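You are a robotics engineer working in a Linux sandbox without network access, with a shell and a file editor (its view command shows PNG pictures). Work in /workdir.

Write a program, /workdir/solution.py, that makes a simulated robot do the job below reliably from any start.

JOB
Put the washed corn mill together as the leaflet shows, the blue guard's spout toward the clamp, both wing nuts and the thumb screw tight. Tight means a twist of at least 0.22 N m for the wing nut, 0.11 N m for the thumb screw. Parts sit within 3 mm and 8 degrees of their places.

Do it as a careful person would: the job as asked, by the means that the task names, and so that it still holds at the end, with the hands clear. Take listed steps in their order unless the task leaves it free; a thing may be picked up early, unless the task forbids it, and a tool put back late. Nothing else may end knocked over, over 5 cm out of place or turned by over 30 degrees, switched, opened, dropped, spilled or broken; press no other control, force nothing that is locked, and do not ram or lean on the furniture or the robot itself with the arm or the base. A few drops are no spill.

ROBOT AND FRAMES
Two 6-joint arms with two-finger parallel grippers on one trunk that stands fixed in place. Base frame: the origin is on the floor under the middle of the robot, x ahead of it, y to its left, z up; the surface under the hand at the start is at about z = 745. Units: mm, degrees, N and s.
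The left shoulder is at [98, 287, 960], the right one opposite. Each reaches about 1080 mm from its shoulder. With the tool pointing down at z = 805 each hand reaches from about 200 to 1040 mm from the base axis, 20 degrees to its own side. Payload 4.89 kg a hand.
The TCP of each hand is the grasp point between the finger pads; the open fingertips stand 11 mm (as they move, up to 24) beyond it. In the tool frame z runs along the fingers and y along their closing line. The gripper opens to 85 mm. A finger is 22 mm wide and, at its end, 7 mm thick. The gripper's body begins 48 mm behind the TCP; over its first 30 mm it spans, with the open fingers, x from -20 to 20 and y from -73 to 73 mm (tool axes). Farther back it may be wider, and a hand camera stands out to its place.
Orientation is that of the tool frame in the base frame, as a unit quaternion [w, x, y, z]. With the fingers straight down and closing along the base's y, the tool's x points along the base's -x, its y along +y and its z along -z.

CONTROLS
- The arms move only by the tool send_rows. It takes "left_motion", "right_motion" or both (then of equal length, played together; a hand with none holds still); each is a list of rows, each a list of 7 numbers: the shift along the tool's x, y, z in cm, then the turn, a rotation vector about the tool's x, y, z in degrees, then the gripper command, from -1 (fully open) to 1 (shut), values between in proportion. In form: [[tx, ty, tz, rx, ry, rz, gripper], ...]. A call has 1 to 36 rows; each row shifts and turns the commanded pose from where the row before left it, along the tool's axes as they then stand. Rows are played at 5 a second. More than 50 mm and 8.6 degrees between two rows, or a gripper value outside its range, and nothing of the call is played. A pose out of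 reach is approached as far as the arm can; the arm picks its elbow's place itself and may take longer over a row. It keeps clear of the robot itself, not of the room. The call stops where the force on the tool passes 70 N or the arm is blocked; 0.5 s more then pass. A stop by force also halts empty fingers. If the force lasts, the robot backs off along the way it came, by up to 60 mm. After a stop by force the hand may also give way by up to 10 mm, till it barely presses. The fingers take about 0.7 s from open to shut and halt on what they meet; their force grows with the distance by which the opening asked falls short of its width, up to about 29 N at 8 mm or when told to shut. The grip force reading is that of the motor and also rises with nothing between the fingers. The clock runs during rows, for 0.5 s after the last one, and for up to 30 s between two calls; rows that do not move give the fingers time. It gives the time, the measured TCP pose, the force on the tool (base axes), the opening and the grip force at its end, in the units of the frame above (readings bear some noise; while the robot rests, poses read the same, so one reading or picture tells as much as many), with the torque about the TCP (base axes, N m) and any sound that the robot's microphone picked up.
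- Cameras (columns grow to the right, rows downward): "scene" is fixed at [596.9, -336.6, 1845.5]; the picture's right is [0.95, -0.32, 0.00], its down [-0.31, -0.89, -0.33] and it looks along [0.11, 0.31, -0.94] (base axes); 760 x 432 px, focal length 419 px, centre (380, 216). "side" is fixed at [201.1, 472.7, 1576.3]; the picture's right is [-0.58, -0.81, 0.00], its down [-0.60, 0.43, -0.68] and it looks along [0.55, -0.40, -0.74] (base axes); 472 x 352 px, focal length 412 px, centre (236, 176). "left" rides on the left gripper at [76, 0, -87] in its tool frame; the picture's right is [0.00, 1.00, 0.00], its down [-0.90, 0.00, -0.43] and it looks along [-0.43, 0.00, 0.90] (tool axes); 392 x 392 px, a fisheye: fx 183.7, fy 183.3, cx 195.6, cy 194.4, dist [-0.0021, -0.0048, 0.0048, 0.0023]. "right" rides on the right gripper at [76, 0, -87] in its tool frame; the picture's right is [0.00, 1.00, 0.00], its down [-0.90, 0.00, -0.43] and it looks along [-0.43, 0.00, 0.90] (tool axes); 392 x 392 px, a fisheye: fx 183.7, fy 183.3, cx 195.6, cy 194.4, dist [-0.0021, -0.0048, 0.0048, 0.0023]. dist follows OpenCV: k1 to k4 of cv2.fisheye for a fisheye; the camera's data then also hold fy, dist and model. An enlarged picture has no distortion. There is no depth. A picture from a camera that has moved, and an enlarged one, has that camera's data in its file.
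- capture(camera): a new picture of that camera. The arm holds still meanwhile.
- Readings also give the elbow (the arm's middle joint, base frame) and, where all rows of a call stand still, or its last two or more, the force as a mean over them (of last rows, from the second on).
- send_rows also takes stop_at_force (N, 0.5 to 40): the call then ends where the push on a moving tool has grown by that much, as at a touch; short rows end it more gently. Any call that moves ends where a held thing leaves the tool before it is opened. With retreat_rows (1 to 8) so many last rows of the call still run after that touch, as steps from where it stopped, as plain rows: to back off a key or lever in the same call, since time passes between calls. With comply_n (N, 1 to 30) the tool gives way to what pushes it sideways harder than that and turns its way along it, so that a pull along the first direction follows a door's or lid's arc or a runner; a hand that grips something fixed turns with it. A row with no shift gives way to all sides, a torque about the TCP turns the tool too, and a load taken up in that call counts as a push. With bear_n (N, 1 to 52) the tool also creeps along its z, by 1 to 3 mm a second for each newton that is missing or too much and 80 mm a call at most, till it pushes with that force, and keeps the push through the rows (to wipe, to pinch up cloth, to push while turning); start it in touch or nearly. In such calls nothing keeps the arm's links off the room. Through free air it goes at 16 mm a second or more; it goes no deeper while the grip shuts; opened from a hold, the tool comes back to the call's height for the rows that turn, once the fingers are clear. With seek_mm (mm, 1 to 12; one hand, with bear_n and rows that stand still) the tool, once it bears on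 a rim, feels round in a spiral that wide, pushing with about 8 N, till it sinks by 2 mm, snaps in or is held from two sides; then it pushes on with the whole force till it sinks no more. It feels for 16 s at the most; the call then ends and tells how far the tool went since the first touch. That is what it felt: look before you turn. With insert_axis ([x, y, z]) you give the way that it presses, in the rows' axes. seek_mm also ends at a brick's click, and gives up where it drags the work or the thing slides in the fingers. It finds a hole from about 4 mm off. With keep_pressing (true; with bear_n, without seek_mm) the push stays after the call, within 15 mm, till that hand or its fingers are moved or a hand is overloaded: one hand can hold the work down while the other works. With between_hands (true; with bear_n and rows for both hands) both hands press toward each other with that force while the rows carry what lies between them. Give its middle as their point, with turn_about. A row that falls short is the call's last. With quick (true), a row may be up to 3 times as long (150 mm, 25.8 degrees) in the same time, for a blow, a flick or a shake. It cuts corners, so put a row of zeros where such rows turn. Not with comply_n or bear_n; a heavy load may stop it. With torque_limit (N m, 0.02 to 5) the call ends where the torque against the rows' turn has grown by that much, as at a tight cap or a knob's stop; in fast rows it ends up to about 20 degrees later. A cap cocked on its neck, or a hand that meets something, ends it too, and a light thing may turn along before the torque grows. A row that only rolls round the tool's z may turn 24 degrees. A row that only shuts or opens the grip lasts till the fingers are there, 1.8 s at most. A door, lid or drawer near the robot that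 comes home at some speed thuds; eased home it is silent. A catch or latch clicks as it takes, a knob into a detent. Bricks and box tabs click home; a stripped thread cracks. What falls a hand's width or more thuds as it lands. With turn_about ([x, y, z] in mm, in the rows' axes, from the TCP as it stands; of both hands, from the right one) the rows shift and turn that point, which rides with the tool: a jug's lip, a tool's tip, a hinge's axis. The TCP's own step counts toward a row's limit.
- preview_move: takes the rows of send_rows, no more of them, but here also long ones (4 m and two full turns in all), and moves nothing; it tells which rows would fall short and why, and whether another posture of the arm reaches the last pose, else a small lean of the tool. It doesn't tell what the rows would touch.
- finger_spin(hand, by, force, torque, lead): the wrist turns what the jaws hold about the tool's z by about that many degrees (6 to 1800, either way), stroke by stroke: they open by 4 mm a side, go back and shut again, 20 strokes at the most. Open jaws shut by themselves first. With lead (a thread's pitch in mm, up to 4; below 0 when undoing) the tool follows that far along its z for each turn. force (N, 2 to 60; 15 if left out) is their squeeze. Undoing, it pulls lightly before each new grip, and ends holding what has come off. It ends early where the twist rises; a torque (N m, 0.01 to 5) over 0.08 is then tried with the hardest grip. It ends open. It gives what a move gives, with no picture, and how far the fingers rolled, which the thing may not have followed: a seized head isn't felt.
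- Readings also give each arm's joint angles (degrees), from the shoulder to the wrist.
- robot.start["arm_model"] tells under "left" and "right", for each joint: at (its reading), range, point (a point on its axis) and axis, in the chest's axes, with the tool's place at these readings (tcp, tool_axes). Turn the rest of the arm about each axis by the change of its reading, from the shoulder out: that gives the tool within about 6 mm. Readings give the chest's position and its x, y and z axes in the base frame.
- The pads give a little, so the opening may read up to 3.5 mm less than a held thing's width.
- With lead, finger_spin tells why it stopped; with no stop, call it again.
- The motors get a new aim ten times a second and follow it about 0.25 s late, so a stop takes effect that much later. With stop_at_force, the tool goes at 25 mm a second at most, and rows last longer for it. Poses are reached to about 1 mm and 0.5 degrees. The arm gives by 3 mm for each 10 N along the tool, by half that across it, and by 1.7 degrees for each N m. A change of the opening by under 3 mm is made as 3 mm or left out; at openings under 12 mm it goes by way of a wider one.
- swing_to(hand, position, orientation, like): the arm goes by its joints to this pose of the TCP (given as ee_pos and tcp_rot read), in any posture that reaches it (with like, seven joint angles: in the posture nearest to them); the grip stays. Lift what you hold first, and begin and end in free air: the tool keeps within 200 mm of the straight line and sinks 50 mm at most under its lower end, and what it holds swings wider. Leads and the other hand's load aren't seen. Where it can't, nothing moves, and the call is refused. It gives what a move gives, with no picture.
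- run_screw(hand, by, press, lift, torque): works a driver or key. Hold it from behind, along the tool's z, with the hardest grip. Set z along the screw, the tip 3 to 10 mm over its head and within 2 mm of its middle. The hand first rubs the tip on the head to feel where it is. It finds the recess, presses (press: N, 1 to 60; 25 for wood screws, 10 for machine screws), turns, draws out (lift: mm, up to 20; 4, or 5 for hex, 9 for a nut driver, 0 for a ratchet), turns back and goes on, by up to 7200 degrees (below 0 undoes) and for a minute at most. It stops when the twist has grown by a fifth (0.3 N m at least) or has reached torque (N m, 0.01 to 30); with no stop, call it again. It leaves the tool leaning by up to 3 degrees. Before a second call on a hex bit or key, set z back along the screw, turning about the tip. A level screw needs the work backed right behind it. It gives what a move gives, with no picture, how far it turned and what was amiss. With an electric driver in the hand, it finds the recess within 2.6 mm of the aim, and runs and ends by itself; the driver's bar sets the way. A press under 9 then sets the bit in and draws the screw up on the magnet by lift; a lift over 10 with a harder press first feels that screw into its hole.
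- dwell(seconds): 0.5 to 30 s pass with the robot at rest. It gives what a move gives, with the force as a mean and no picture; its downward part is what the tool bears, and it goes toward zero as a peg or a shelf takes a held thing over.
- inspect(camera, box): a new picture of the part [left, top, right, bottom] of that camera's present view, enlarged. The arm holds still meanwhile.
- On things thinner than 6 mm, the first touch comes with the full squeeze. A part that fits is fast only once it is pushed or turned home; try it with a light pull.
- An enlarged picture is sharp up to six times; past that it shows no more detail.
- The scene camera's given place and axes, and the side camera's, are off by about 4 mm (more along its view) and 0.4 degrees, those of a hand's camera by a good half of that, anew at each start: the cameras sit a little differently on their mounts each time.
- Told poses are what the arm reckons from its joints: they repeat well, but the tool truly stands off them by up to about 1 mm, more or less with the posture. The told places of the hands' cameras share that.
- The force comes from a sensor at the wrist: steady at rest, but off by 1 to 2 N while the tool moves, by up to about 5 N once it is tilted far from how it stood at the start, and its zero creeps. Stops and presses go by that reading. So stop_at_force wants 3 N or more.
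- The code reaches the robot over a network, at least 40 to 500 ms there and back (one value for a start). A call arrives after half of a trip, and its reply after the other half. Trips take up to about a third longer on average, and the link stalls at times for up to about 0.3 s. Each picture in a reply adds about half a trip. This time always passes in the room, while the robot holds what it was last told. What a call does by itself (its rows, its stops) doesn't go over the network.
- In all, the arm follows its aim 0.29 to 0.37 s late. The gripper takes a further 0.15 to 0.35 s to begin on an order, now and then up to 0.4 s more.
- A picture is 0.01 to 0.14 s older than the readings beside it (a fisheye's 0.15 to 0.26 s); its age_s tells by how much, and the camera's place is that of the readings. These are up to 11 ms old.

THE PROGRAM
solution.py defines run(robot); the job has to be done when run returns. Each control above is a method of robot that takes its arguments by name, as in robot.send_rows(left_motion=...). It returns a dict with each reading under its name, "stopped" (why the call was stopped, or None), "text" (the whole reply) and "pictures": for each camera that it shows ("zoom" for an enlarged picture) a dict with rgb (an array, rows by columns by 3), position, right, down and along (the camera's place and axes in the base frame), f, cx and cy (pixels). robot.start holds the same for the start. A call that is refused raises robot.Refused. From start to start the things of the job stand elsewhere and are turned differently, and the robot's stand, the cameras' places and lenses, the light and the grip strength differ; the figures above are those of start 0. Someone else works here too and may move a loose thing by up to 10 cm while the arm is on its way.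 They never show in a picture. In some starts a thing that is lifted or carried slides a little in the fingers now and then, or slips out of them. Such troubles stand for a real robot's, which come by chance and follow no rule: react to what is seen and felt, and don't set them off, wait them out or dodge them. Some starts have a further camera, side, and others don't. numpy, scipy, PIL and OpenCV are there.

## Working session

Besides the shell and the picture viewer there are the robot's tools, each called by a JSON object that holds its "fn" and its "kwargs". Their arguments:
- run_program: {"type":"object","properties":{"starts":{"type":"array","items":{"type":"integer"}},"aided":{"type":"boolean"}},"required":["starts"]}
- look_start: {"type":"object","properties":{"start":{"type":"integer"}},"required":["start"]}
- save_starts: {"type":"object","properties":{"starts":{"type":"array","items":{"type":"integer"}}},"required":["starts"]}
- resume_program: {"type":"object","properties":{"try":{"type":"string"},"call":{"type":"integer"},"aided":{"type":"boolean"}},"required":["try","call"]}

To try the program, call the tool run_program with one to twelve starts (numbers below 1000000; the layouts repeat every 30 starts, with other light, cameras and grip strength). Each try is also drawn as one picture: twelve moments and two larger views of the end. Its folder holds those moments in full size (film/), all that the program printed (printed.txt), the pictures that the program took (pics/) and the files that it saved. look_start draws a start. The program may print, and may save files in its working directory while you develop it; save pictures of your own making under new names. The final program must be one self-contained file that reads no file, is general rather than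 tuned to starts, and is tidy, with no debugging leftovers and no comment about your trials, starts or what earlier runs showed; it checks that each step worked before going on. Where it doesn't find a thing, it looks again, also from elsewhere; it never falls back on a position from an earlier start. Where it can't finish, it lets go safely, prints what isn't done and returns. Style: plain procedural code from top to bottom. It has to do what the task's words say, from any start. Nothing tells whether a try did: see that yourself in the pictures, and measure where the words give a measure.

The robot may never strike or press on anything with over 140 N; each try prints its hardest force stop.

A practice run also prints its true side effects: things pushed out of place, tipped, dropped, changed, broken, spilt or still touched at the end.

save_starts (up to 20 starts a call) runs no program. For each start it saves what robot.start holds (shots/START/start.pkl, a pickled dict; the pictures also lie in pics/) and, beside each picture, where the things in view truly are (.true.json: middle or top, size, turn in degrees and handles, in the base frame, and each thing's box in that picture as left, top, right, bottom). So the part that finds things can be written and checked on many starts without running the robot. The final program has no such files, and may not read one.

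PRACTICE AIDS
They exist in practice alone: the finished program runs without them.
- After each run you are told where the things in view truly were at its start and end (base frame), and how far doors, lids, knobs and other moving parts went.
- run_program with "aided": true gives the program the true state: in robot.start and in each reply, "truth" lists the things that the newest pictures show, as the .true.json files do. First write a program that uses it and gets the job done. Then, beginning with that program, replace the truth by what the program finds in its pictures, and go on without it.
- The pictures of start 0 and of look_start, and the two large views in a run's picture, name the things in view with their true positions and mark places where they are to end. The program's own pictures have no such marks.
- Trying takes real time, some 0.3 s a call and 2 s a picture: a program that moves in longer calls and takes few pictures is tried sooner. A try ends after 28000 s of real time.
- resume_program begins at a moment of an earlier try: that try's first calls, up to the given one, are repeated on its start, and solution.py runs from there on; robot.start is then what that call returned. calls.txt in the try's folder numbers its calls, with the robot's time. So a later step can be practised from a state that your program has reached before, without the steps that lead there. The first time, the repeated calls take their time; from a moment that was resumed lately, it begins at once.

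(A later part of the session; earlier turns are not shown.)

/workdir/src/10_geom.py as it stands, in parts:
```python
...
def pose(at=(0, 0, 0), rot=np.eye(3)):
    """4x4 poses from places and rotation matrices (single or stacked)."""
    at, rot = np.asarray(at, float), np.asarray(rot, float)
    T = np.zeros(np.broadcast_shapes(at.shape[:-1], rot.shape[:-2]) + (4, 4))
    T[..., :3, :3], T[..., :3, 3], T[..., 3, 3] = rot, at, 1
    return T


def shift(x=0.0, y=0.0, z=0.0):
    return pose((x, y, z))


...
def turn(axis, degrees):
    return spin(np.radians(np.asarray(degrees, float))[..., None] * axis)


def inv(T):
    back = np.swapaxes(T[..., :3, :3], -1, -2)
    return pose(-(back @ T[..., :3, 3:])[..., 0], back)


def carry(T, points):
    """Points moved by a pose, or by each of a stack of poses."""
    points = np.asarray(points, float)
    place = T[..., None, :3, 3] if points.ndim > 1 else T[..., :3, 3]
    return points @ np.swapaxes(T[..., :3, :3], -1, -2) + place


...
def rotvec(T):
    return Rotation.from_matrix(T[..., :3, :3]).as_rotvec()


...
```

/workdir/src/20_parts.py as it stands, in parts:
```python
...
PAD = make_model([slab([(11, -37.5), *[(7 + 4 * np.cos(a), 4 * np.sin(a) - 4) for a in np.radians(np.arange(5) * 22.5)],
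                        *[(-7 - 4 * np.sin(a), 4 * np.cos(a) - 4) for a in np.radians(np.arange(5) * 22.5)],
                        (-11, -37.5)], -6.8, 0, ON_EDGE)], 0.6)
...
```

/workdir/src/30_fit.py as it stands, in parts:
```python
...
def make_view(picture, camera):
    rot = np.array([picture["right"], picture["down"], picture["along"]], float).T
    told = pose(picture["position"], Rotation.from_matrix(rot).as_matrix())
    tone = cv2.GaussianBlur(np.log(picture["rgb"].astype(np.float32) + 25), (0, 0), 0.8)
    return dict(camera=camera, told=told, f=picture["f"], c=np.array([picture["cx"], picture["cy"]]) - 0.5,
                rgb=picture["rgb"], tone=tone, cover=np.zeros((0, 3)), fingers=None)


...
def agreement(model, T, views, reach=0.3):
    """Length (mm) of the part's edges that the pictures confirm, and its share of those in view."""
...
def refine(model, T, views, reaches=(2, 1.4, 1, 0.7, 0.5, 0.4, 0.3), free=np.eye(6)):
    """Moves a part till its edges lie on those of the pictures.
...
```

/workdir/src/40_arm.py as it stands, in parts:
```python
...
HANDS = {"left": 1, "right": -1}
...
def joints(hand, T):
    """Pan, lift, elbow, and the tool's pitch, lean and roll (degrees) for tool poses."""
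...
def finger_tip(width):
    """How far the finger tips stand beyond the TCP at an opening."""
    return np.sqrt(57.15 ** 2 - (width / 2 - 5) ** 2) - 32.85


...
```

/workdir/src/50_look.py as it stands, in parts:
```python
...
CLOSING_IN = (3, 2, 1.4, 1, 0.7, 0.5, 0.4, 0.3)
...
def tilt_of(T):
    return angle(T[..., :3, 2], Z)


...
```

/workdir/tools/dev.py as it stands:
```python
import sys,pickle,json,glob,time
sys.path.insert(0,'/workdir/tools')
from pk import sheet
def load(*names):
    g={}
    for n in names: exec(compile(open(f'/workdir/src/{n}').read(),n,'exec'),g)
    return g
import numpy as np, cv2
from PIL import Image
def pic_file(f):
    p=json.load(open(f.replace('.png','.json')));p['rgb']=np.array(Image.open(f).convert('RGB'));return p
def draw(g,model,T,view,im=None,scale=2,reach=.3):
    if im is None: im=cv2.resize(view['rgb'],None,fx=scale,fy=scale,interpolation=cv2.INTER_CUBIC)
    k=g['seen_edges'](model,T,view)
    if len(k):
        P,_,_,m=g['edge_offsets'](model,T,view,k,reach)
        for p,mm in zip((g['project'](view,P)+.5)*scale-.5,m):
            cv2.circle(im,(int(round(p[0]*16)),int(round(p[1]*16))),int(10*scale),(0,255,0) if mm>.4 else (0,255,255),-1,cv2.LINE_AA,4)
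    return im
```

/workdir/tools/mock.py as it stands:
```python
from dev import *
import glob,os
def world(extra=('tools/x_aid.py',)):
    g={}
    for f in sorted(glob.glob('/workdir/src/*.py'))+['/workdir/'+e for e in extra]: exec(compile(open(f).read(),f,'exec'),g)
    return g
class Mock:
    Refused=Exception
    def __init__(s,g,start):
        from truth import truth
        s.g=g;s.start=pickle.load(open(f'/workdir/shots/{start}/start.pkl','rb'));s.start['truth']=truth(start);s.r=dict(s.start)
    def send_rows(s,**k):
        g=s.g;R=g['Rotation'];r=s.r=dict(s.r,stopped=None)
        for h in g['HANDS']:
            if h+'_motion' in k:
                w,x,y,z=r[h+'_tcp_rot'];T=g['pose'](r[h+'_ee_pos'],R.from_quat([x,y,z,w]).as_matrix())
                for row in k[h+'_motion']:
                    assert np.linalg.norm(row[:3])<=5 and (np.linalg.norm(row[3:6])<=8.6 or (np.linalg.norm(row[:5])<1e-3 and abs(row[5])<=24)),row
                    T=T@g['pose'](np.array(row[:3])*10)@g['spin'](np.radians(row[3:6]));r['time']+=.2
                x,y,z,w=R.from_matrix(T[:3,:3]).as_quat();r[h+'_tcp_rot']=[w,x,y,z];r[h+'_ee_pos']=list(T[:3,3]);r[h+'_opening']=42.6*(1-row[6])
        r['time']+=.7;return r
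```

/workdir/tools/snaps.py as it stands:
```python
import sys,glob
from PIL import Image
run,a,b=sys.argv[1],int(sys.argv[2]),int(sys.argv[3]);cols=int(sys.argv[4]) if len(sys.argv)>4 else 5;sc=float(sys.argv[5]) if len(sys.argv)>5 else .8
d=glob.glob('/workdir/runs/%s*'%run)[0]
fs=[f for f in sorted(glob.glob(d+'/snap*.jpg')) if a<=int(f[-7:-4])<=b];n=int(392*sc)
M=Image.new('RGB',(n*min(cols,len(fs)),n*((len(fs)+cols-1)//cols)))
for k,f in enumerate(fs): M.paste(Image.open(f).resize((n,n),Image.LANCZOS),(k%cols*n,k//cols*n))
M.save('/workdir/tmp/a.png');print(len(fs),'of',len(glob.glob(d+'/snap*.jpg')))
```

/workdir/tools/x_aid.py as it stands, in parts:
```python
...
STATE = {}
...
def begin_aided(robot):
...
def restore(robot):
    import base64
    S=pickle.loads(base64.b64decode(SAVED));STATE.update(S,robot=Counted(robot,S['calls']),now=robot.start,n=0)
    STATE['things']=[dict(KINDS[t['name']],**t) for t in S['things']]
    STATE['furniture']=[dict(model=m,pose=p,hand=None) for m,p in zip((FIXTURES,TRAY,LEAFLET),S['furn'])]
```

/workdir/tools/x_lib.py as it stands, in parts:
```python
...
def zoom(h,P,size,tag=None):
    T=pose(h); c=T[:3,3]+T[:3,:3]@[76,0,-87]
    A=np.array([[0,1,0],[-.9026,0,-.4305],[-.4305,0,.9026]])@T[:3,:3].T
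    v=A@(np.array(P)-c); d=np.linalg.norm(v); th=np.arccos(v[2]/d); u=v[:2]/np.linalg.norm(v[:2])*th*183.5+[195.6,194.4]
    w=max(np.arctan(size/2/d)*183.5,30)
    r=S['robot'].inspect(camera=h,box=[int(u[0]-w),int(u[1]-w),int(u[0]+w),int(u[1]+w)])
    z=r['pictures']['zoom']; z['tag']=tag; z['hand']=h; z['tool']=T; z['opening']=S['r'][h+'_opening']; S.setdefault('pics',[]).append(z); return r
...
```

```bash
cd /workdir && head -42 runs/012_start16/printed.txt | cut -c1-230; ./py tools/snaps.py 012 1 20
```

```text
===== auger 102.0
 108.7 locate  auger [ 798.38 -246.4   768.31] yaw -18.6 tilt 89.9 moved [0.24 0.04 0.8 ] [ 0.3 -0.6  0.2] share 0.53 2
 108.7 plan    auger right pick [ 830.29 -151.63  783.66] yaw -109.4 tilt 174.9 place [ 831.52 -231.43  784.05] yaw -120.0 tilt 180.0 wide 33 33 cost 10.5
 114.5 before  auger [ 798.28 -246.61  768.31] yaw -18.6 tilt 89.9 moved [-0.11 -0.21  0.  ] [0. 0. 0.] share 0.51 1
   119.1 shut off [-0.57 -0.03 -0.04] want 11.4 [830.4, -150.9, 783.7] F [-0.6, 0.2, 0.3] M [0.06, 0.03, -0.03] open 12.1 | 
 120.2 held    auger steady [ 0.56 -0.66 -0.  ] [-2.12  0.05  0.4 ] 488 0.64 | slid [ 0.48 -0.66  0.28] [-1.53 -0.37  0.44] 495 0.66
 133.8 locate  auger [ 784.36 -318.14  768.92] yaw 149.2 tilt 90.0 moved [ 3.93 -1.18  0.12] [ 4.   6.8 -0.8] share 0.55 2
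 133.8 plan    auger right pick [ 837.32 -233.3   784.09] yaw -120.8 tilt 172.1 place [ 831.52 -231.43  784.05] yaw -120.0 tilt 180.0 wide 33 33 cost 10.6
 139.4 before  auger [ 784.3  -318.79  768.92] yaw 149.2 tilt 90.0 moved [-0.06 -0.65  0.  ] [0. 0. 0.] share 0.58 1
   144.1 shut off [0.07 0.04 0.5 ] want 11.4 [837.1, -233.9, 783.5] F [-0.4, 1.2, 0.8] M [-0.15, 0.03, -0.02] open 12.1 | 
 145.0 held    auger steady [ 0.14 -0.79  0.  ] [-1.75 -0.01  0.1 ] 383 0.53 | slid [ 0.05 -0.7   0.87] [ 5.11 -0.66  0.2 ] 403 0.52
 159.5 locate  auger [ 782.03 -318.47  771.29] yaw -30.0 tilt 90.1 moved [-0.87 -0.    2.01] [-5.1 -9.1  0.6] share 0.12 2
search [ 771.45 -310.98  767.88] yaw -32.6 tilt 90.0 0.5826842949042186
 176.9 locate  auger [ 771.07 -311.74  768.68] yaw -33.0 tilt 90.3 moved [-0.33 -0.79  0.46] [-1.  -1.  -0.1] share 0.58 2
 176.9 plan    auger right pick [ 814.81 -220.92  781.83] yaw -122.7 tilt 138.0 place [ 831.52 -231.43  787.05] yaw -120.0 tilt 180.0 wide 24 33 cost 12.1
 182.2 before  auger [ 770.83 -311.5   768.68] yaw -33.0 tilt 90.3 moved [-0.23  0.24  0.  ] [0. 0. 0.] share 0.63 1
   186.7 shut off [-0.76 -0.41 -0.67] want 11.4 [815.0, -221.0, 781.0] F [0.2, -0.3, 0.5] M [-0.06, 0.01, -0.08] open 12.1 | 
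 187.7 held    auger steady [-1.25 -0.93  0.  ] [-2.41  0.02  0.38] 414 0.56 | slid [-1.06 -0.97 -1.15] [-2.74 -0.16  0.41] 456 0.61
 202.8 locate  auger [ 779.12 -315.95  763.02] yaw 7.5 tilt 85.8 moved [-2.27  1.4  -0.3 ] [ 0.9 -6.8 -1. ] share 0.14 2
search [ 771.78 -312.02  767.81] yaw -31.4 tilt 90.1 0.5071622039608481
 220.6 locate  auger [ 771.97 -311.8   768.57] yaw -31.3 tilt 90.0 moved [0.33 0.15 0.94] [ 0.3  0.2 -0.1] share 0.54 2
 220.6 plan    auger right pick [ 812.48 -219.38  780.95] yaw -121.4 tilt 132.3 place [ 831.52 -231.43  787.05] yaw -120.0 tilt 180.0 wide 18 33 cost 12.6
 226.8 before  auger [ 770.12 -312.    768.57] yaw -31.3 tilt 90.0 moved [-1.85 -0.2   0.  ] [0. 0. 0.] share 0.52 1
   231.1 shut off [ 0.09 -0.46 -0.32] want 11.4 [812.5, -219.2, 780.2] F [0.4, 0.4, 0.9] M [0.01, 0.13, -0.08] open 12.1 | 
 232.1 held    auger steady [ 1.09 -0.7  -0.  ] [-2.85 -0.03  0.33] 445 0.60 | slid [ 1.08 -0.68  0.25] [-2.38  0.17  0.26] 448 0.60
 247.1 locate  auger [ 779.87 -318.16  766.62] yaw 5.2 tilt 87.2 moved [-1.6  -0.29  1.66] [ 0.6 -4.8 -0.2] share 0.15 2
search [ 772.16 -311.31  767.  ] yaw -32.4 tilt 90.2 0.5223621556703965
 265.1 locate  auger [ 771.81 -310.95  767.98] yaw -32.0 tilt 89.7 moved [-0.18  0.25  1.56] [-2.2 -4.4 -0.2] share 0.54 2
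 265.1 plan    auger right pick [ 814.09 -219.45  781.18] yaw -122.4 tilt 133.6 place [ 831.52 -231.43  787.05] yaw -120.0 tilt 180.0 wide 18 33 cost 12.6
 270.9 before  auger [ 770.86 -311.66  767.98] yaw -32.0 tilt 89.7 moved [-0.95 -0.71  0.  ] [0. 0. 0.] share 0.54 1
   275.2 shut off [0.51 0.05 0.35] want 11.4 [814.0, -220.0, 780.5] F [0.1, -0.5, 0.6] M [0.06, 0.08, -0.01] open 12.1 | 
 276.1 held    auger steady [ 1.22 -1.02 -0.  ] [-3.11 -0.01  0.04] 479 0.61 | slid [ 1.13 -0.95  0.63] [-1.41 -0.26 -0.01] 466 0.62
 291.0 locate  auger [ 778.61 -315.91  768.84] yaw -32.0 tilt 90.2 moved [-1.46  0.85  0.08] [ -6.5 -11.1  -1.3] share 0.53 2
 291.0 plan    auger right pick [ 832.23 -220.73  783.96] yaw -128.5 tilt 147.5 place [764.52 -63.57 873.18] yaw -91.2 tilt 120.0 wide 33 33 cost 6.5
 296.1 before  auger [ 778.21 -316.22  768.84] yaw -32.0 tilt 90.2 moved [-0.4  -0.31  0.  ] [0. 0. 0.] share 0.59 1
   300.6 shut off [ 0.44 -0.41 -0.63] want 11.4 [832.2, -220.7, 783.7] F [-0.5, -0.1, 0.8] M [0.06, -0.02, -0.02] open 12.1 | 
 301.5 held    auger steady [ 0.21 -1.   -0.  ] [-0.32 -0.05  0.18] 446 0.58 | slid [ 0.34 -0.95 -1.  ] [-2.48  0.08 -1.09] 478 0.62
 311.4 target  body [764.85 -48.4  752.75] yaw -90.6 tilt 0.0 moved [-0.   -0.67 -0.28] [0.  0.  0.6] share 0.41 3
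 311.4 held    auger steady [0.15 0.29 0.  ] [ 1.45 -0.    0.49] 425 0.56 | slid [ 0.3   0.33 -1.62] [-1.28 -0.31 -1.19] 449 0.58
   313.1 rel [ 0.18 -0.15 91.66] yaw -0.2 tilt 0.0 [764.4, -64.7, 957.8] F [2.1, 0.7, -1.2] M [-0.29, 0.12, 0.26] open 12.1 | 
   323.1 rel [ 0.98 -0.24  6.46] yaw -0.2 tilt 0.0 [764.5, -63.9, 872.6] F [2.6, 0.7, -1.5] M [-0.24, 0.16, 0.33] open 12.1 | 
 330.4 check   auger [767.09 -47.5  774.91] yaw 86.2 tilt 2.4 moved [ 0.65 -1.37 18.1 ] [ 2.  -1.3 -3.2] share 0.46 2
20 of 60
```

View /workdir/tmp/a.png

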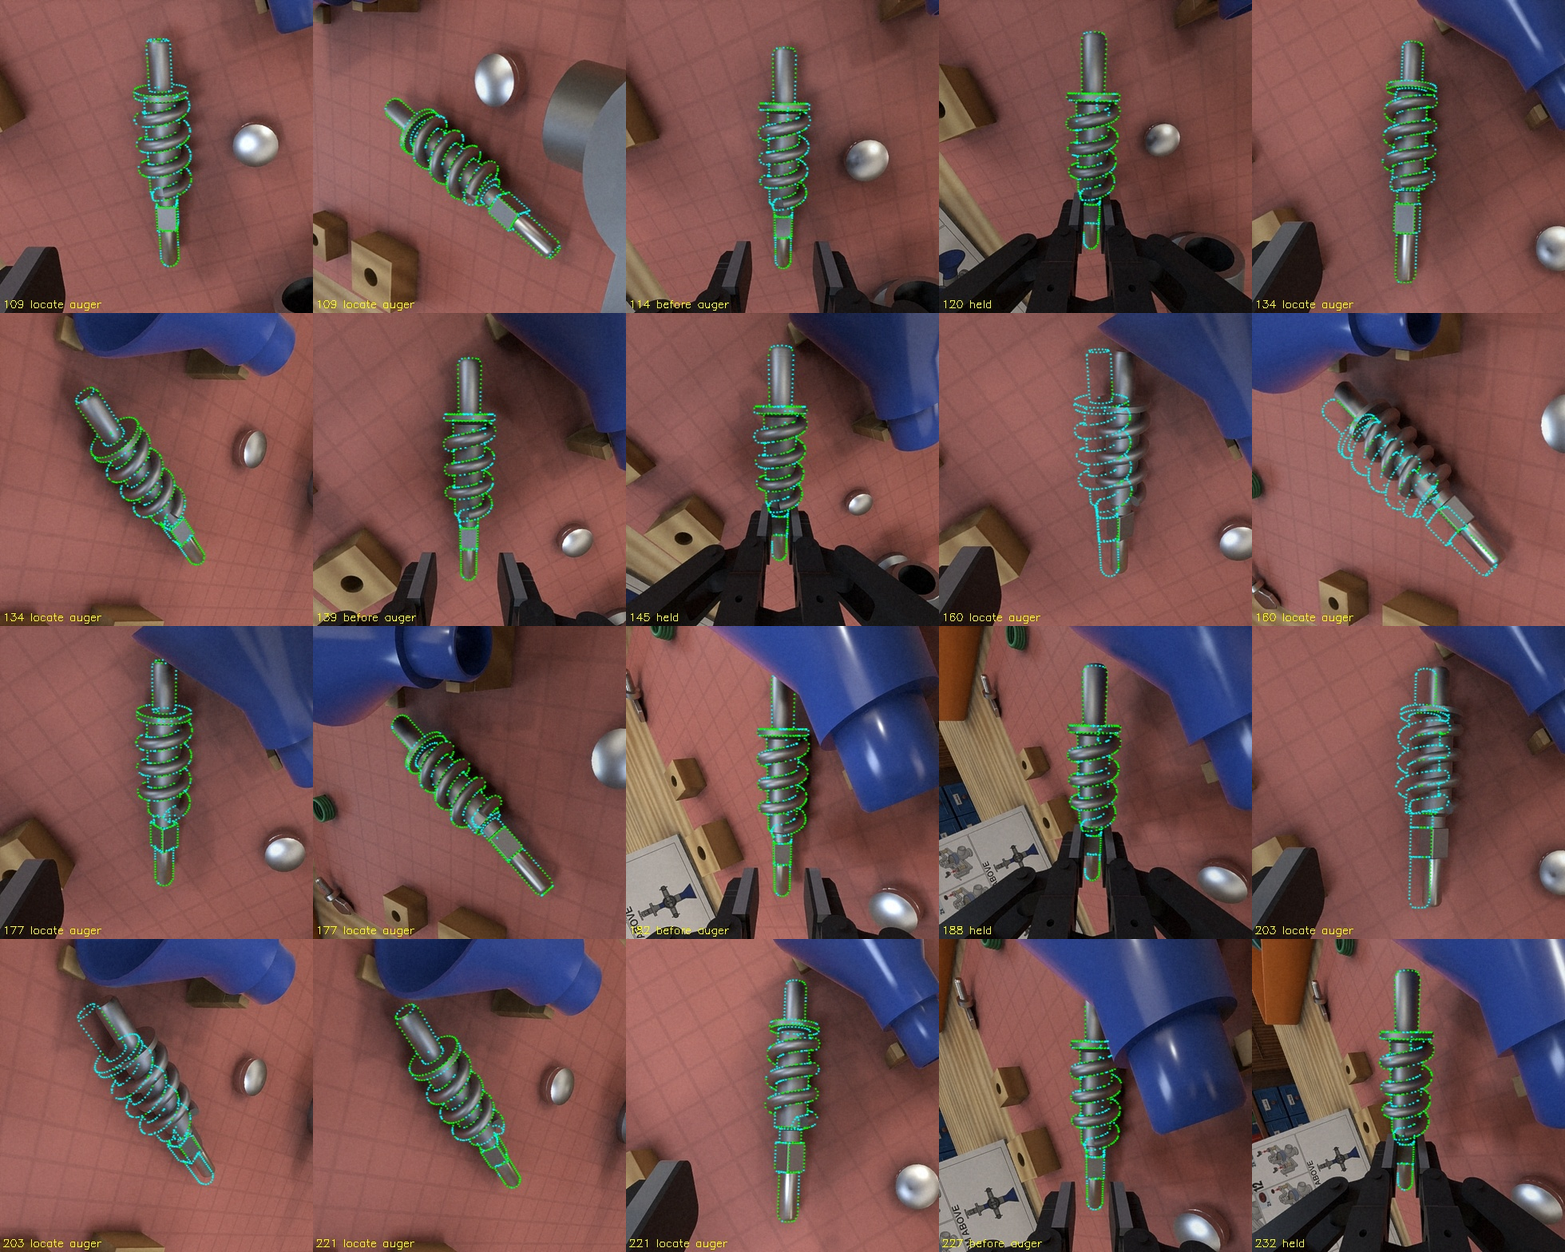

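```bash
cd /workdir
ls runs/012_start16/pics | grep png | head -20 | tr '\n' ' '; head -20 runs/012_start16/calls.txt | cut -c1-150; cat runs/012_start16/pics/$(ls runs/012_start16/pics | grep zoom.json | head -1)
cat > tmp/d2.py <<'EOF'
from mock import *
import base64
g=world();globals().update(g)
g['SAVED']=base64.b64encode(open('runs/010_start16/cp_auger.pkl','rb').read())
r=Mock(g,16);restore(r)
fs=sorted(glob.glob('runs/012_start16/pics/*zoom.png'))
ims=[]
for k,w in ((2,33.4),(3,12.1),(6,33.4),(7,12.1)):
    v=make_view(pic_file(fs[k]),'right');tool=v['told']@inv(STATE['lens']['right']);im=None
    for side in (0,180):
        T=tool@turn(Z,side)@shift(0,w/2,finger_tip(w))
        im=draw(g,PAD,T,v,im,scale=3)
        free=np.r_[tool[:3,1:3],np.zeros((3,2))]
        T2=refine(PAD,T,[v],CLOSING_IN,free);print(k,side,(T2[:3,3]-T[:3,3])@tool[:3,:3],agreement(PAD,T2,[v]))
    ims.append(im[650:1176,330:850])
Image.fromarray(np.hstack(ims)).save('tmp/a.png')
EOF
./py tmp/d2.py
```

```text
076_zoom.png 079_zoom.png 083_zoom.png 088_zoom.png 098_zoom.png 100_zoom.png 104_zoom.png 110_zoom.png 119_zoom.png 121_zoom.png 123_zoom.png 126_zoom.png 129_zoom.png 131_zoom.png 134_zoom.png 140_zoom.png 149_zoom.png 151_zoom.png 154_zoom.png 156_zoom.png 1 3.5 s send_rows
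2 6.5 s send_rows
3 6.6 s inspect
4 9.6 s send_rows
5 9.7 s inspect
6 15.2 s send_rows
7 15.3 s inspect
8 18.3 s send_rows
9 18.4 s inspect
10 20.4 s send_rows
11 21.5 s send_rows
12 21.7 s inspect
13 21.9 s inspect
14 23.6 s send_rows
15 24.8 s send_rows
16 24.9 s inspect
17 25.1 s inspect
18 31.3 s send_rows
19 35.5 s send_rows
20 35.6 s inspect
{"position": [746.8, -255.3, 985.5], "right": [-0.9366, 0.3401, -0.0846], "down": [0.2754, 0.8635, 0.4226], "along": [0.2168, 0.3724, -0.9023], "f": 530.8, "cx": 265.0, "cy": 227.1, "age_s": 0.25}2 0 [ 0.   -1.02  0.42] (np.float64(130.19032445705145), np.float64(0.84102276781041))
2 180 [-0.   -1.63  0.45] (np.float64(122.22741207113293), np.float64(0.7895827653173961))
3 0 [ 0.   -1.5  -3.33] (np.float64(101.5584634880797), np.float64(0.5322770623064974))
3 180 [-0.   -1.09  0.42] (np.float64(99.44914215755783), np.float64(0.5231962445157715))
6 0 [ 0.   -1.25  0.33] (np.float64(131.57125603411498), np.float64(0.8382470440501719))
6 180 [ 0.   -1.42  0.38] (np.float64(128.89467140664948), np.float64(0.8211943896957791))
7 0 [-0.    0.17 -3.29] (np.float64(75.4532497498747), np.float64(0.3954572838043748))
7 180 [ 0.   -1.03  0.57] (np.float64(99.41281778595167), np.float64(0.5230051440759242))
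```

View /workdir/tmp/a.png

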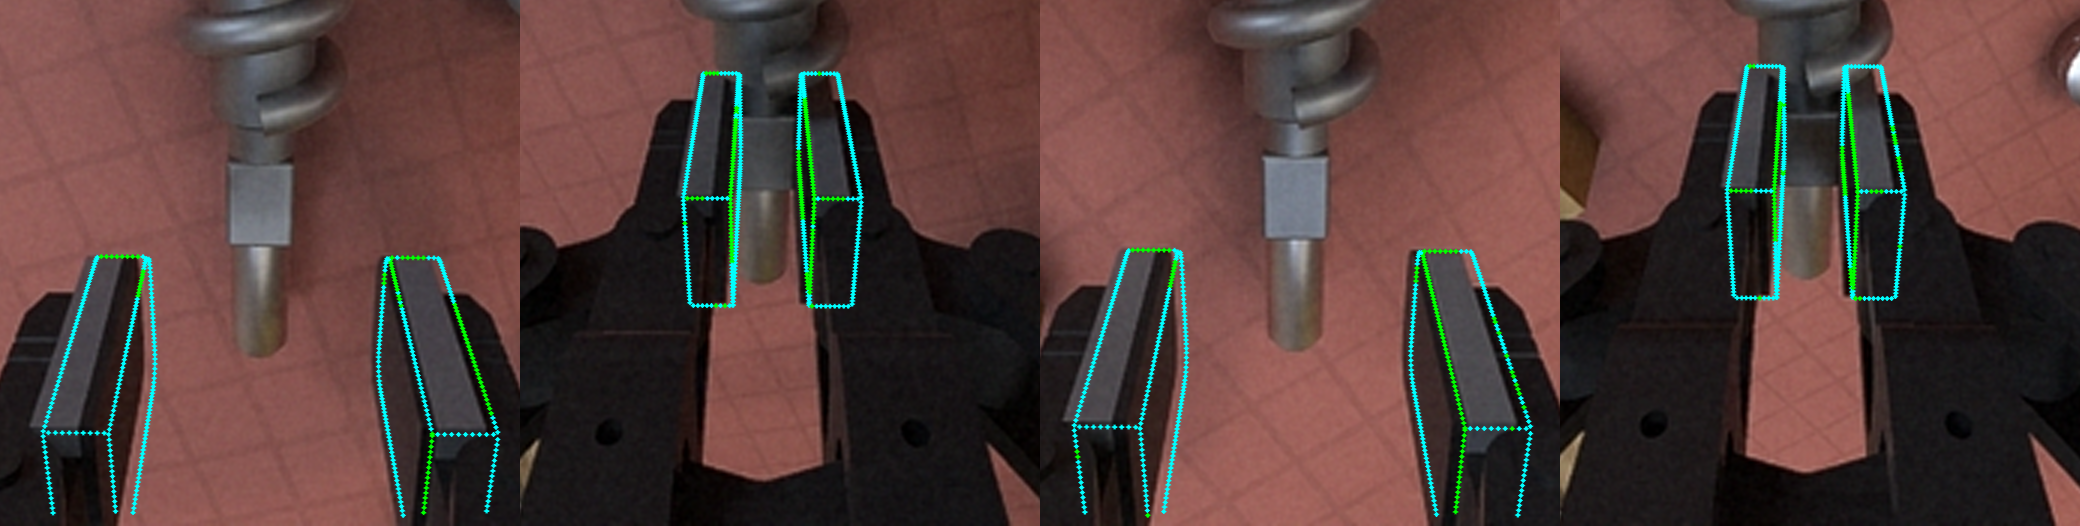

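```bash
cd /workdir && cat > tmp/d2.py <<'EOF'
from mock import *
import base64
g=world();globals().update(g)
g['SAVED']=base64.b64encode(open('runs/010_start16/cp_auger.pkl','rb').read())
r=Mock(g,16);restore(r)
ims=[]
M=STATE['mount']['right']
for n,w,side in (('035',34,0),('036',34,180),('040',85.2,0),('041',85.2,180)):
  for mount in (M,np.eye(4)):
    STATE['mount']['right']=mount
    v=make_view(pic_file(f'runs/010_start16/pics/{n}_zoom.png'),'right');tool=v['told']@inv(STATE['lens']['right'])
    T=tool@turn(Z,side)@shift(0,w/2,finger_tip(w))
    if mount is M: ims.append(draw(g,PAD,T,v,None,scale=1.2))
    free=np.r_[tool[:3,1:3],np.zeros((3,2))]
    T2=refine(PAD,T,[v],CLOSING_IN,free);print(n,side,(T2[:3,3]-T[:3,3])@tool[:3,:3],agreement(PAD,T2,[v]))
Image.fromarray(np.hstack(ims)).save('tmp/a.png')
print(STATE['lens']['right'])
EOF
./py tmp/d2.py; cat runs/010_start16/pics/000_right.json; cat runs/010_start16/pics/035_zoom.json;  cat shots/16/pics/*right.json | head -c 600
```

```text
035 0 [-0.   -1.14  0.54] (np.float64(158.16385339851377), np.float64(0.8289510136190449))
035 0 [ 0.   -1.37 -0.08] (np.float64(153.35271707323625), np.float64(0.8037354144299593))
036 180 [-0.   -1.55  0.51] (np.float64(154.75457292262317), np.float64(0.8141549501400631))
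036 180 [ 0.   -1.55  0.16] (np.float64(151.5533280869402), np.float64(0.7973133842957713))
040 0 [ 0.   -0.81  1.  ] (np.float64(127.23670055469088), np.float64(0.6545097765158996))
040 0 [ 0.   -1.41  0.24] (np.float64(122.54952674081518), np.float64(0.630398800107074))
041 180 [ 0.   -1.92  1.01] (np.float64(155.53658118106637), np.float64(0.800085294141288))
041 180 [-0.   -1.86  0.81] (np.float64(156.13738118265962), np.float64(0.8031758291289076))
[[ -0.    -0.9   -0.43  75.77]
 [  1.    -0.    -0.    -1.1 ]
 [  0.    -0.43   0.9  -86.85]
 [  0.     0.     0.     1.  ]]
{"position": [468.5, -134.0, 1140.4], "right": [0.0024, 1.0, -0.0008], "down": [0.9028, -0.0019, 0.4301], "along": [0.4301, -0.0017, -0.9028], "f": 183.7, "cx": 195.6, "cy": 194.4, "fy": 183.3, "dist": [-0.0021, -0.0048, 0.0048, 0.0023], "model": "fisheye", "age_s": 0.244}{"position": [774.2, 25.3, 1141.7], "right": [0.9443, 0.3282, 0.0231], "down": [0.2957, -0.8773, 0.3782], "along": [0.1444, -0.3503, -0.9254], "f": 793.7, "cx": 41.0, "cy": 1.4, "age_s": 0.233}{"position": [468.5, -134.0, 1140.4], "right": [0.0024, 1.0, -0.0008], "down": [0.9028, -0.0019, 0.4301], "along": [0.4301, -0.0017, -0.9028], "f": 183.7, "cx": 195.6, "cy": 194.4, "fy": 183.3, "dist": [-0.0021, -0.0048, 0.0048, 0.0023], "model": "fisheye", "age_s": 0.244}
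```

View /workdir/tmp/a.png

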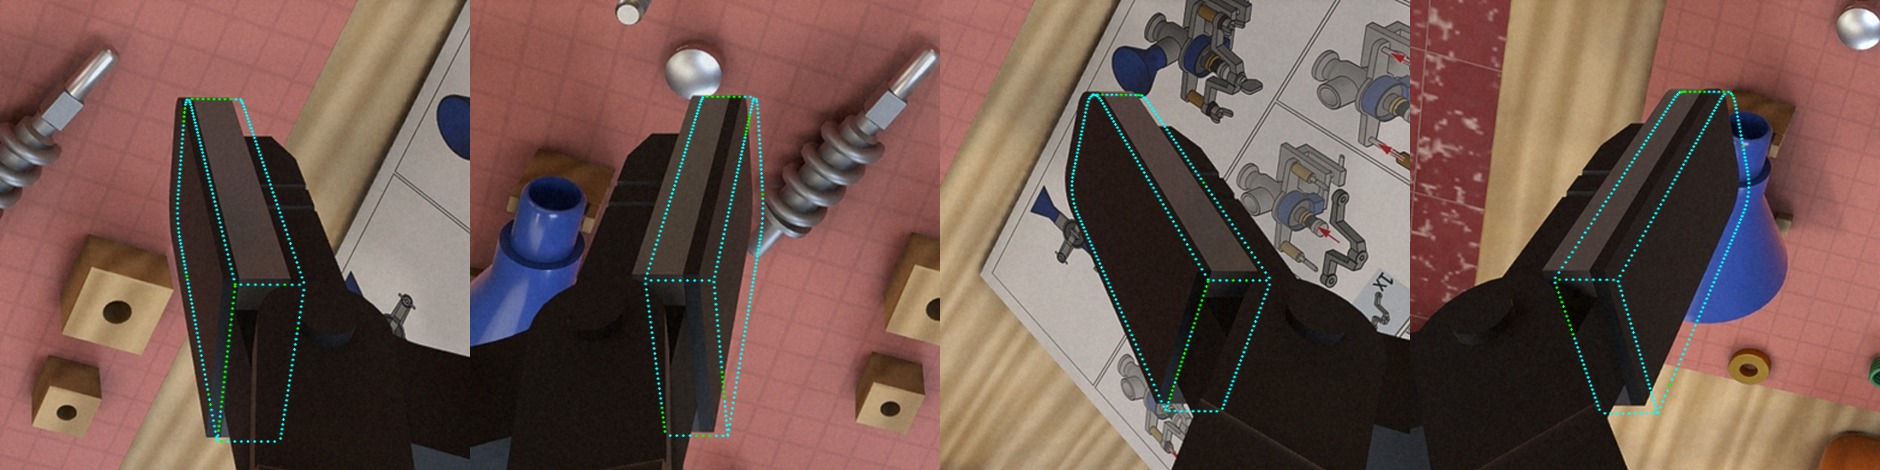

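```bash
cd /workdir && cat > tmp/d3.py <<'EOF'
from mock import *
g=world();globals().update(g)
N=pose([76,0,-87],np.array([[0,1,0],[-.9026,0,-.4305],[-.4305,0,.9026]]).T)
for s in range(20):
    r=Mock(g,s);begin_aided(r)
    print(s,*[(STATE['lens'][h][:3,3],np.degrees(rotvec(inv(N)@STATE['lens'][h])),STATE['fisheye'][h]['f']) for h in HANDS])
EOF
./py tmp/d3.py | sed 's/array//g'; grep -h "^left \[\|^right \[" runs/*/printed.txt | head -20; ls runs/00[4-9]*/*.pkl
```

```text
0 (([ 75.27,  -0.7 , -86.85]), ([-0.05,  0.01, -0.04]), 183.7) (([ 76.8,   0.3, -87.1]), ([-0.04, -0.03, -0.04]), 183.7)
1 (([ 76.47,   0.1 , -86.85]), ([-0.03, -0.01, -0.02]), 183.7) (([ 74.23,   0.65, -86.85]), ([-0.03, -0.01, -0.05]), 183.7)
2 (([ 75.2,   0.5, -87.2]), ([-0.08,  0.1 , -0.02]), 183.7) (([ 75.8,  -1.3, -86.8]), ([-0.05,  0.09, -0.02]), 183.7)
3 (([ 76.33,  -0.03, -87.05]), ([ 0.07, -0.06,  0.08]), 183.7) (([ 74.3 ,   0.92, -86.9 ]), ([ 0.01, -0.16,  0.05]), 183.7)
4 (([ 75.03,   0.43, -86.65]), ([0.04, 0.01, 0.07]), 183.7) (([ 75.9,  -1.4, -87. ]), ([ 0.03, -0.07,  0.03]), 183.7)
5 (([ 75. ,   0.1, -87.1]), ([ 0.01,  0.03, -0.  ]), 183.7) (([ 76.73,  -0.63, -86.96]), ([ 0.02,  0.01, -0.04]), 183.7)
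6 (([ 75.23,   0.02, -86.95]), ([ 0.03,  0.01, -0.01]), 183.7) (([ 76.6,  -0.4, -87. ]), ([0.08, 0.05, 0.  ]), 183.7)
7 (([ 75.7,   0.7, -86.6]), ([-0.03, -0.08,  0.14]), 183.7) (([ 75.2,  -1.1, -87.2]), ([-0.05, -0.07,  0.14]), 183.7)
8 (([ 75.3,  -0.4, -86.9]), ([ 0.02, -0.1 ,  0.05]), 183.7) (([ 76.53,   0.57, -86.75]), ([ 0.08, -0.12,  0.08]), 183.7)
9 (([ 75.9 ,  -0.55, -87.  ]), ([ 0.04, -0.01, -0.07]), 183.7) (([ 76. ,   1.6, -86.8]), ([ 0.03, -0.02, -0.06]), 183.7)
10 (([ 75.7 ,  -0.85, -87.2 ]), ([ 0.05,  0.04, -0.11]), 183.7) (([ 76.83,   0.17, -86.95]), ([ 0.09, -0.02, -0.1 ]), 183.7)
11 (([ 75.4,   0.7, -86.8]), ([-0.12, -0.02, -0.01]), 183.7) (([ 75.18,  -1.35, -86.95]), ([-0.08,  0.  ,  0.04]), 183.7)
12 (([ 76.2,   0.2, -87. ]), ([-0.06, -0.  ,  0.01]), 183.7) (([ 74.75,   0.08, -86.9 ]), ([-0.12,  0.02, -0.07]), 183.7)
13 (([ 76.5,  -0.5, -87. ]), ([-0.02, -0.05, -0.02]), 183.7) (([ 75.6,   1.5, -87.2]), ([ 0.01, -0.01,  0.02]), 183.7)
14 (([ 76.17,   0.75, -86.95]), ([-0.03, -0.  ,  0.02]), 183.7) (([ 74.7,  -0.5, -86.9]), ([ 0.04,  0.04, -0.03]), 183.7)
15 (([ 75.4,   1. , -87. ]), ([-0.02,  0.02,  0.02]), 183.7) (([ 75.1,  -1.7, -86.9]), ([-0.09,  0.  ,  0.03]), 183.7)
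16 (([ 75.5,   0.6, -86.9]), ([-0.07, -0.07,  0.06]), 183.7) (([ 75.77,  -1.1 , -86.85]), ([-0.09, -0.1 ,  0.11]), 183.7)
17 (([ 75.5,  -0.4, -86.8]), ([ 0.02, -0.05, -0.03]), 183.7) (([ 76.13,   0.77, -86.85]), ([ 0.04, -0.11, -0.05]), 183.7)
18 (([ 76.2,   0. , -87.2]), ([ 0.07, -0.02,  0.04]), 183.7) (([ 75.07,   0.7 , -86.95]), ([-0.01,  0.03, -0.  ]), 183.7)
19 (([ 76.7,  -0.5, -86.7]), ([-0.05, -0.06, -0.07]), 183.7) (([ 74.87,   1.2 , -86.95]), ([-0.07, -0.05, -0.08]), 183.7)
left [0.49 0.35 1.47] [-0.25  0.01 -0.04] [831.51 132.36 755.17] yaw -159.5 tilt 0.2 51.3 1.8455032269999998
right [-0.58 -1.19 -0.15] [-0.27  0.24 -0.29] [746.71 -15.64 752.93] yaw -178.2 tilt 0.0 79.3 2.676276021
right [-0.46 -1.42 -0.3 ] [-0.33  0.15 -0.4 ] [747.03 -15.79 753.11] yaw -178.1 tilt 0.1 24.6 2.6068897570000003
left [-0.27  2.09  1.93] [0.34 0.27 0.05]
right [-0.3  -0.94 -0.1 ] [-0.25  0.11 -0.34]
runs/004_start0/pics.pkl
runs/005_start16/pics.pkl
runs/005_start2/pics.pkl
runs/005_start5/pics.pkl
runs/006_start16/pics.pkl
runs/006_start9/pics.pkl
runs/007_start16/state.pkl
runs/009_start16/state.pkl
```

```bash
cd /workdir && cat tools/pk.py | head -20; sed -n 1,35p tools/x_lib2.py; cat > tmp/d3.py <<'EOF'
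from mock import *
g=world();globals().update(g)
for f in ('runs/006_start16/pics.pkl','runs/005_start2/pics.pkl'):
    D=pickle.load(open(f,'rb'));print(type(D),len(D),{k:type(v) for k,v in D[0].items()})
EOF
./py tmp/d3.py
```

```text
import pickle,sys
from PIL import Image,ImageDraw
import numpy as np
def sheet(ims,out,cols=4,labels=None,scale=1):
    ims=[Image.fromarray(np.ascontiguousarray(i)) for i in ims]
    if scale!=1: ims=[i.resize((int(i.width*scale),int(i.height*scale)),Image.LANCZOS) for i in ims]
    w=max(i.width for i in ims);h=max(i.height for i in ims)
    M=Image.new('RGB',(w*min(cols,len(ims)),h*((len(ims)+cols-1)//cols)))
    for k,im in enumerate(ims):
        if labels:
            d=ImageDraw.Draw(im);t=str(labels[k]);d.rectangle([0,0,6*len(t)+4,12],fill=(0,0,0));d.text((2,0),t,fill=(255,255,0))
        M.paste(im,((k%cols)*w,(k//cols)*h))
    M.save(out)
if __name__=='__main__':
    P=pickle.load(open(sys.argv[1],'rb'));a,b=int(sys.argv[3]),int(sys.argv[4]);I=range(a,min(b,len(P)))
    print(len(P));sheet([P[i]['rgb'] for i in I],sys.argv[2],4,[f"{i} {P[i].get('tag')}" for i in I])
def still(h,g=-1,n=2): S['r']=S['robot'].send_rows(**{h+'_motion':[[0,0,0,0,0,0,g]]*n})
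def fixed(cam,h,size,tag):
    p=S['robot'].start['pictures'][cam];T=pose(h);d=T[:3,3]-70*T[:3,2]+20*T[:3,0]-p['position'];z=d@p['along'];u=np.array([d@p['right'],d@p['down']])/z*p['f']+[p['cx'],p['cy']];w=size/2/z*p['f']
    r=S['robot'].inspect(camera=cam,box=[int(u[0]-w*1.76),int(u[1]-w),int(u[0]+w*1.76),int(u[1]+w)]);z=r['pictures']['zoom'];z.update(tag=tag,hand=cam,tool=T,opening=S['r'][h+'_opening']);S.setdefault('pics',[]).append(z)
def run(robot):
    begin(robot)
    T=S['truth']
    b=T['mill body'][0]; a=np.radians(b['yaw']); ex=np.array([np.cos(a),np.sin(a),0]); c=np.array(b['centre']); ax=c+48*ex
    for h,park,s in (('right',[450,550,1050],1),('left',[450,-550,1050],-1)):
        over('left' if h=='right' else 'right',down(park),z=1050)
        over(h,down([720,-250*s,1000]))
        for gr in (-1,-.5,0,.5,1):
            still(h,gr,8); P=pose(h); w=S['r'][h+'_opening']/2; print(h,gr,w*2,S['r'][h+'_gripper_force'])
            for y in ((-w-4,w+4) if gr<1 else (0,)): zoom(h,P[:3,3]+P[:3,:3]@[0,y,5],50,'finger')
        still(h,-1,5)
        for az,sl,d in ((0,15,300),(0,60,330),(60,10,260),(50,55,330),(95,50,330),(-45,50,330),(120,20,300),(-80,15,300),(20,35,230),(160,0,260)):
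            V=view(ax+[0,0,10],d,az*s,sl,10); q=ik(h,V)
            if q is None or abs(q[5])>2.9: print('skip',h,az,sl); continue
            over(h,V,z=1020); still(h); zoom(h,ax+[0,0,10],190,'body')
        names=[('hub burr',75),('wing nut',50),('mill yoke',190),('meal guard',100),('spacer sleeve',50),('fibre washer',50),('ring burr',70)] if h=='left' else [('mill hopper',130),('mill spring',45),('thrust cup',45),('thrust ring',45),('auger',150),('screw',75)]
        for n,sz in names:
            P=T[n][0]['centre'] if n in T else SCREW[tuple(b['centre'][:2])]
            for az,sl in ((0,10),(0,45),(-65,42),(65,42)):
                V=view(P,260,az,sl,5); q=ik(h,V)
                if q is None or abs(q[5])>2.9: print('skip',n,az,sl); continue
                over(h,V,z=980); still(h); zoom(h,P,sz,n)
        line(h,raised(h,pose(h),1050))
    if b['centre'][0]==795:
      h='left'
      for roll in (0,90):
        V=down([850,60,1100],0,88); V[:3,:3]=V[:3,:3]@Rot.from_euler('z',roll+(180 if roll==0 else 0)*0,degrees=True).as_matrix()
        over(h,V,z=1100)
        for gr in (-1,0,1): still(h,gr,8); fixed('scene',h,260,'hand')
    end()
SCREW={(795,-13):[960,-422,760],(836,-21):[831,-389,760]}
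<class 'list'> 94 {'position': <class 'numpy.ndarray'>, 'right': <class 'numpy.ndarray'>, 'down': <class 'numpy.ndarray'>, 'along': <class 'numpy.ndarray'>, 'f': <class 'float'>, 'cx': <class 'float'>, 'cy': <class 'float'>, 'age_s': <class 'float'>, 'rgb': <class 'numpy.ndarray'>, 'tag': <class 'str'>, 'hand': <class 'str'>, 'tool': <class 'numpy.ndarray'>, 'opening': <class 'float'>}
<class 'list'> 42 {'position': <class 'numpy.ndarray'>, 'right': <class 'numpy.ndarray'>, 'down': <class 'numpy.ndarray'>, 'along': <class 'numpy.ndarray'>, 'f': <class 'float'>, 'cx': <class 'float'>, 'cy': <class 'float'>, 'age_s': <class 'float'>, 'rgb': <class 'numpy.ndarray'>, 'tag': <class 'str'>, 'hand': <class 'str'>, 'tool': <class 'numpy.ndarray'>, 'opening': <class 'float'>}
```

```bash
cd /workdir && cat > tmp/d3.py <<'EOF'
from mock import *
g=world();globals().update(g)
for f in ('runs/006_start16/pics.pkl',):
    D=pickle.load(open(f,'rb'))
    for p in D[::3]:
        if p['hand'] in HANDS: print(p['hand'],p['tag'],carry(inv(p['tool']),p['position']),p['tool'][:3,3],'tilt %.0f'%(180-tilt_of(p['tool'])),joints(p['hand'],p['tool']).round(0))
EOF
./py tmp/d3.py
```

```text
right finger [ 75.58  -0.9  -87.06] [ 720.5 -249.5 1000.1] tilt 0 [ 3. 26. 78. -0. -0. -3.]
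right finger [ 75.28  -0.9  -87.05] [ 720.3 -249.4  999.1] tilt 0 [ 3. 26. 79. -0. -0. -3.]
right finger [ 75.28  -0.9  -87.05] [ 720.3 -249.4  999.1] tilt 0 [ 3. 26. 79. -0. -0. -3.]
right body [ 75.29  -0.83 -86.81] [ 744.9  -15.3 1037.7] tilt 1 [ 21.  44.  45.   0.   0. -21.]
right body [ 76.17  -1.05 -87.  ] [ 646.9 -135.1 1006.6] tilt 39 [  4.  13. 113. -29.  27.  39.]
right body [ 76.75   0.16 -87.16] [ 757.2  -32.3 1037.2] tilt 4 [ 18.  44.  44.   1.   4. 102.]
right body [ 76.46   0.6  -86.63] [699.3   2.1 991.8] tilt 15 [ 27.  34.  71. -11. -11. 134.]
right mill hopper [ 74.59  -0.14 -86.73] [ 699.7 -213.8  936.1] tilt 22 [ 14.  29.  88.  -4. -21. -78.]
right mill spring [ 75.3   -0.8  -87.08] [ 777.4 -422.2  897.4] tilt 24 [-13.  30. 100. -24.   5.  12.]
right thrust cup [ 75.29  -0.74 -86.89] [ 783.1 -174.9  916.6] tilt 11 [ 8. 47. 54. 10.  2. -8.]
right thrust cup [ 76.33  -0.76 -87.37] [ 739.6 -240.2  899.2] tilt 21 [-3. 30. 94. -8. 19. 66.]
right thrust ring [ 74.8   -0.05 -86.25] [ 737.6 -385.   897.6] tilt 21 [ -2.  30.  94. -10. -19. -62.]
right auger [ 75.68  -0.86 -86.66] [ 765.6 -189.5  905.7] tilt 24 [  9.  32.  94. -24.  -4.  -8.]
right screw [ 75.66  -0.84 -86.76] [ 881.5 -422.   896.5] tilt 25 [-11.  41.  80. -24.   4.  10.]
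left finger [ 75.7   0.3 -87.1] [720.1 250.7 999.2] tilt 0 [-3. 26. 78.  0. -0.  3.]
left finger [ 75.7   0.3 -87.1] [720.1 250.7 999.2] tilt 0 [-3. 26. 78.  0. -0.  3.]
left finger [ 75.8   0.3 -87.1] [720.2 250.7 999.2] tilt 0 [-3. 26. 78.  0. -0.  3.]
left body [ 75.5    0.77 -87.  ] [ 743.5  -15.8 1038. ] tilt 1 [-23.  47.  38.   1.   0.  23.]
left body [ 76.04   0.63 -86.95] [ 645.5  106.4 1007. ] tilt 39 [ -7.  14. 112. -31. -25. -35.]
left body [ 76.48  -0.11 -86.83] [ 757.7    2.8 1036.8] tilt 4 [ -20.   47.   38.    1.   -4. -100.]
left body [ 76.12  -0.28 -86.95] [699.6 -31.8 992. ] tilt 16 [ -29.   37.   67.  -11.   12. -132.]
left hub burr [ 75.89   0.18 -87.42] [754.3 324.3 903.4] tilt 21 [ 10.  30.  92.  -6. -21. -74.]
left wing nut [ 75.64   0.46 -86.75] [783.3 334.8 900.4] tilt 24 [  5.  31.  98. -24.  -2.  -4.]
left mill yoke [ 75.42   0.61 -86.75] [867.7 347.1 915.2] tilt 24 [  5.  39.  81. -24.  -2.  -4.]
left meal guard [ 75.54   0.47 -87.14] [853.9 136.6 921.6] tilt 11 [-10.  65.  19.  10.  -2.  10.]
left meal guard [ 75.39  -0.16 -86.77] [810.4  72.1 906.1] tilt 22 [-22.  53.  50.  -1.  22.  86.]
left spacer sleeve [ 76.16   0.36 -86.89] [704.4 353.5 908.8] tilt 21 [ 14.  24. 101.  -4. -21. -78.]
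left fibre washer [ 75.55   0.65 -86.71] [625.8 230.5 902.2] tilt 24 [ -7.  17. 120. -24.   3.   6.]
left ring burr [ 75.38   0.84 -87.35] [812.1 368.2 914.5] tilt 11 [ 6. 46. 56. 11.  1. -6.]
left ring burr [ 75.35   0.21 -86.89] [768.  303.6 898.6] tilt 22 [-5. 36. 84. -8. 20. 69.]
```

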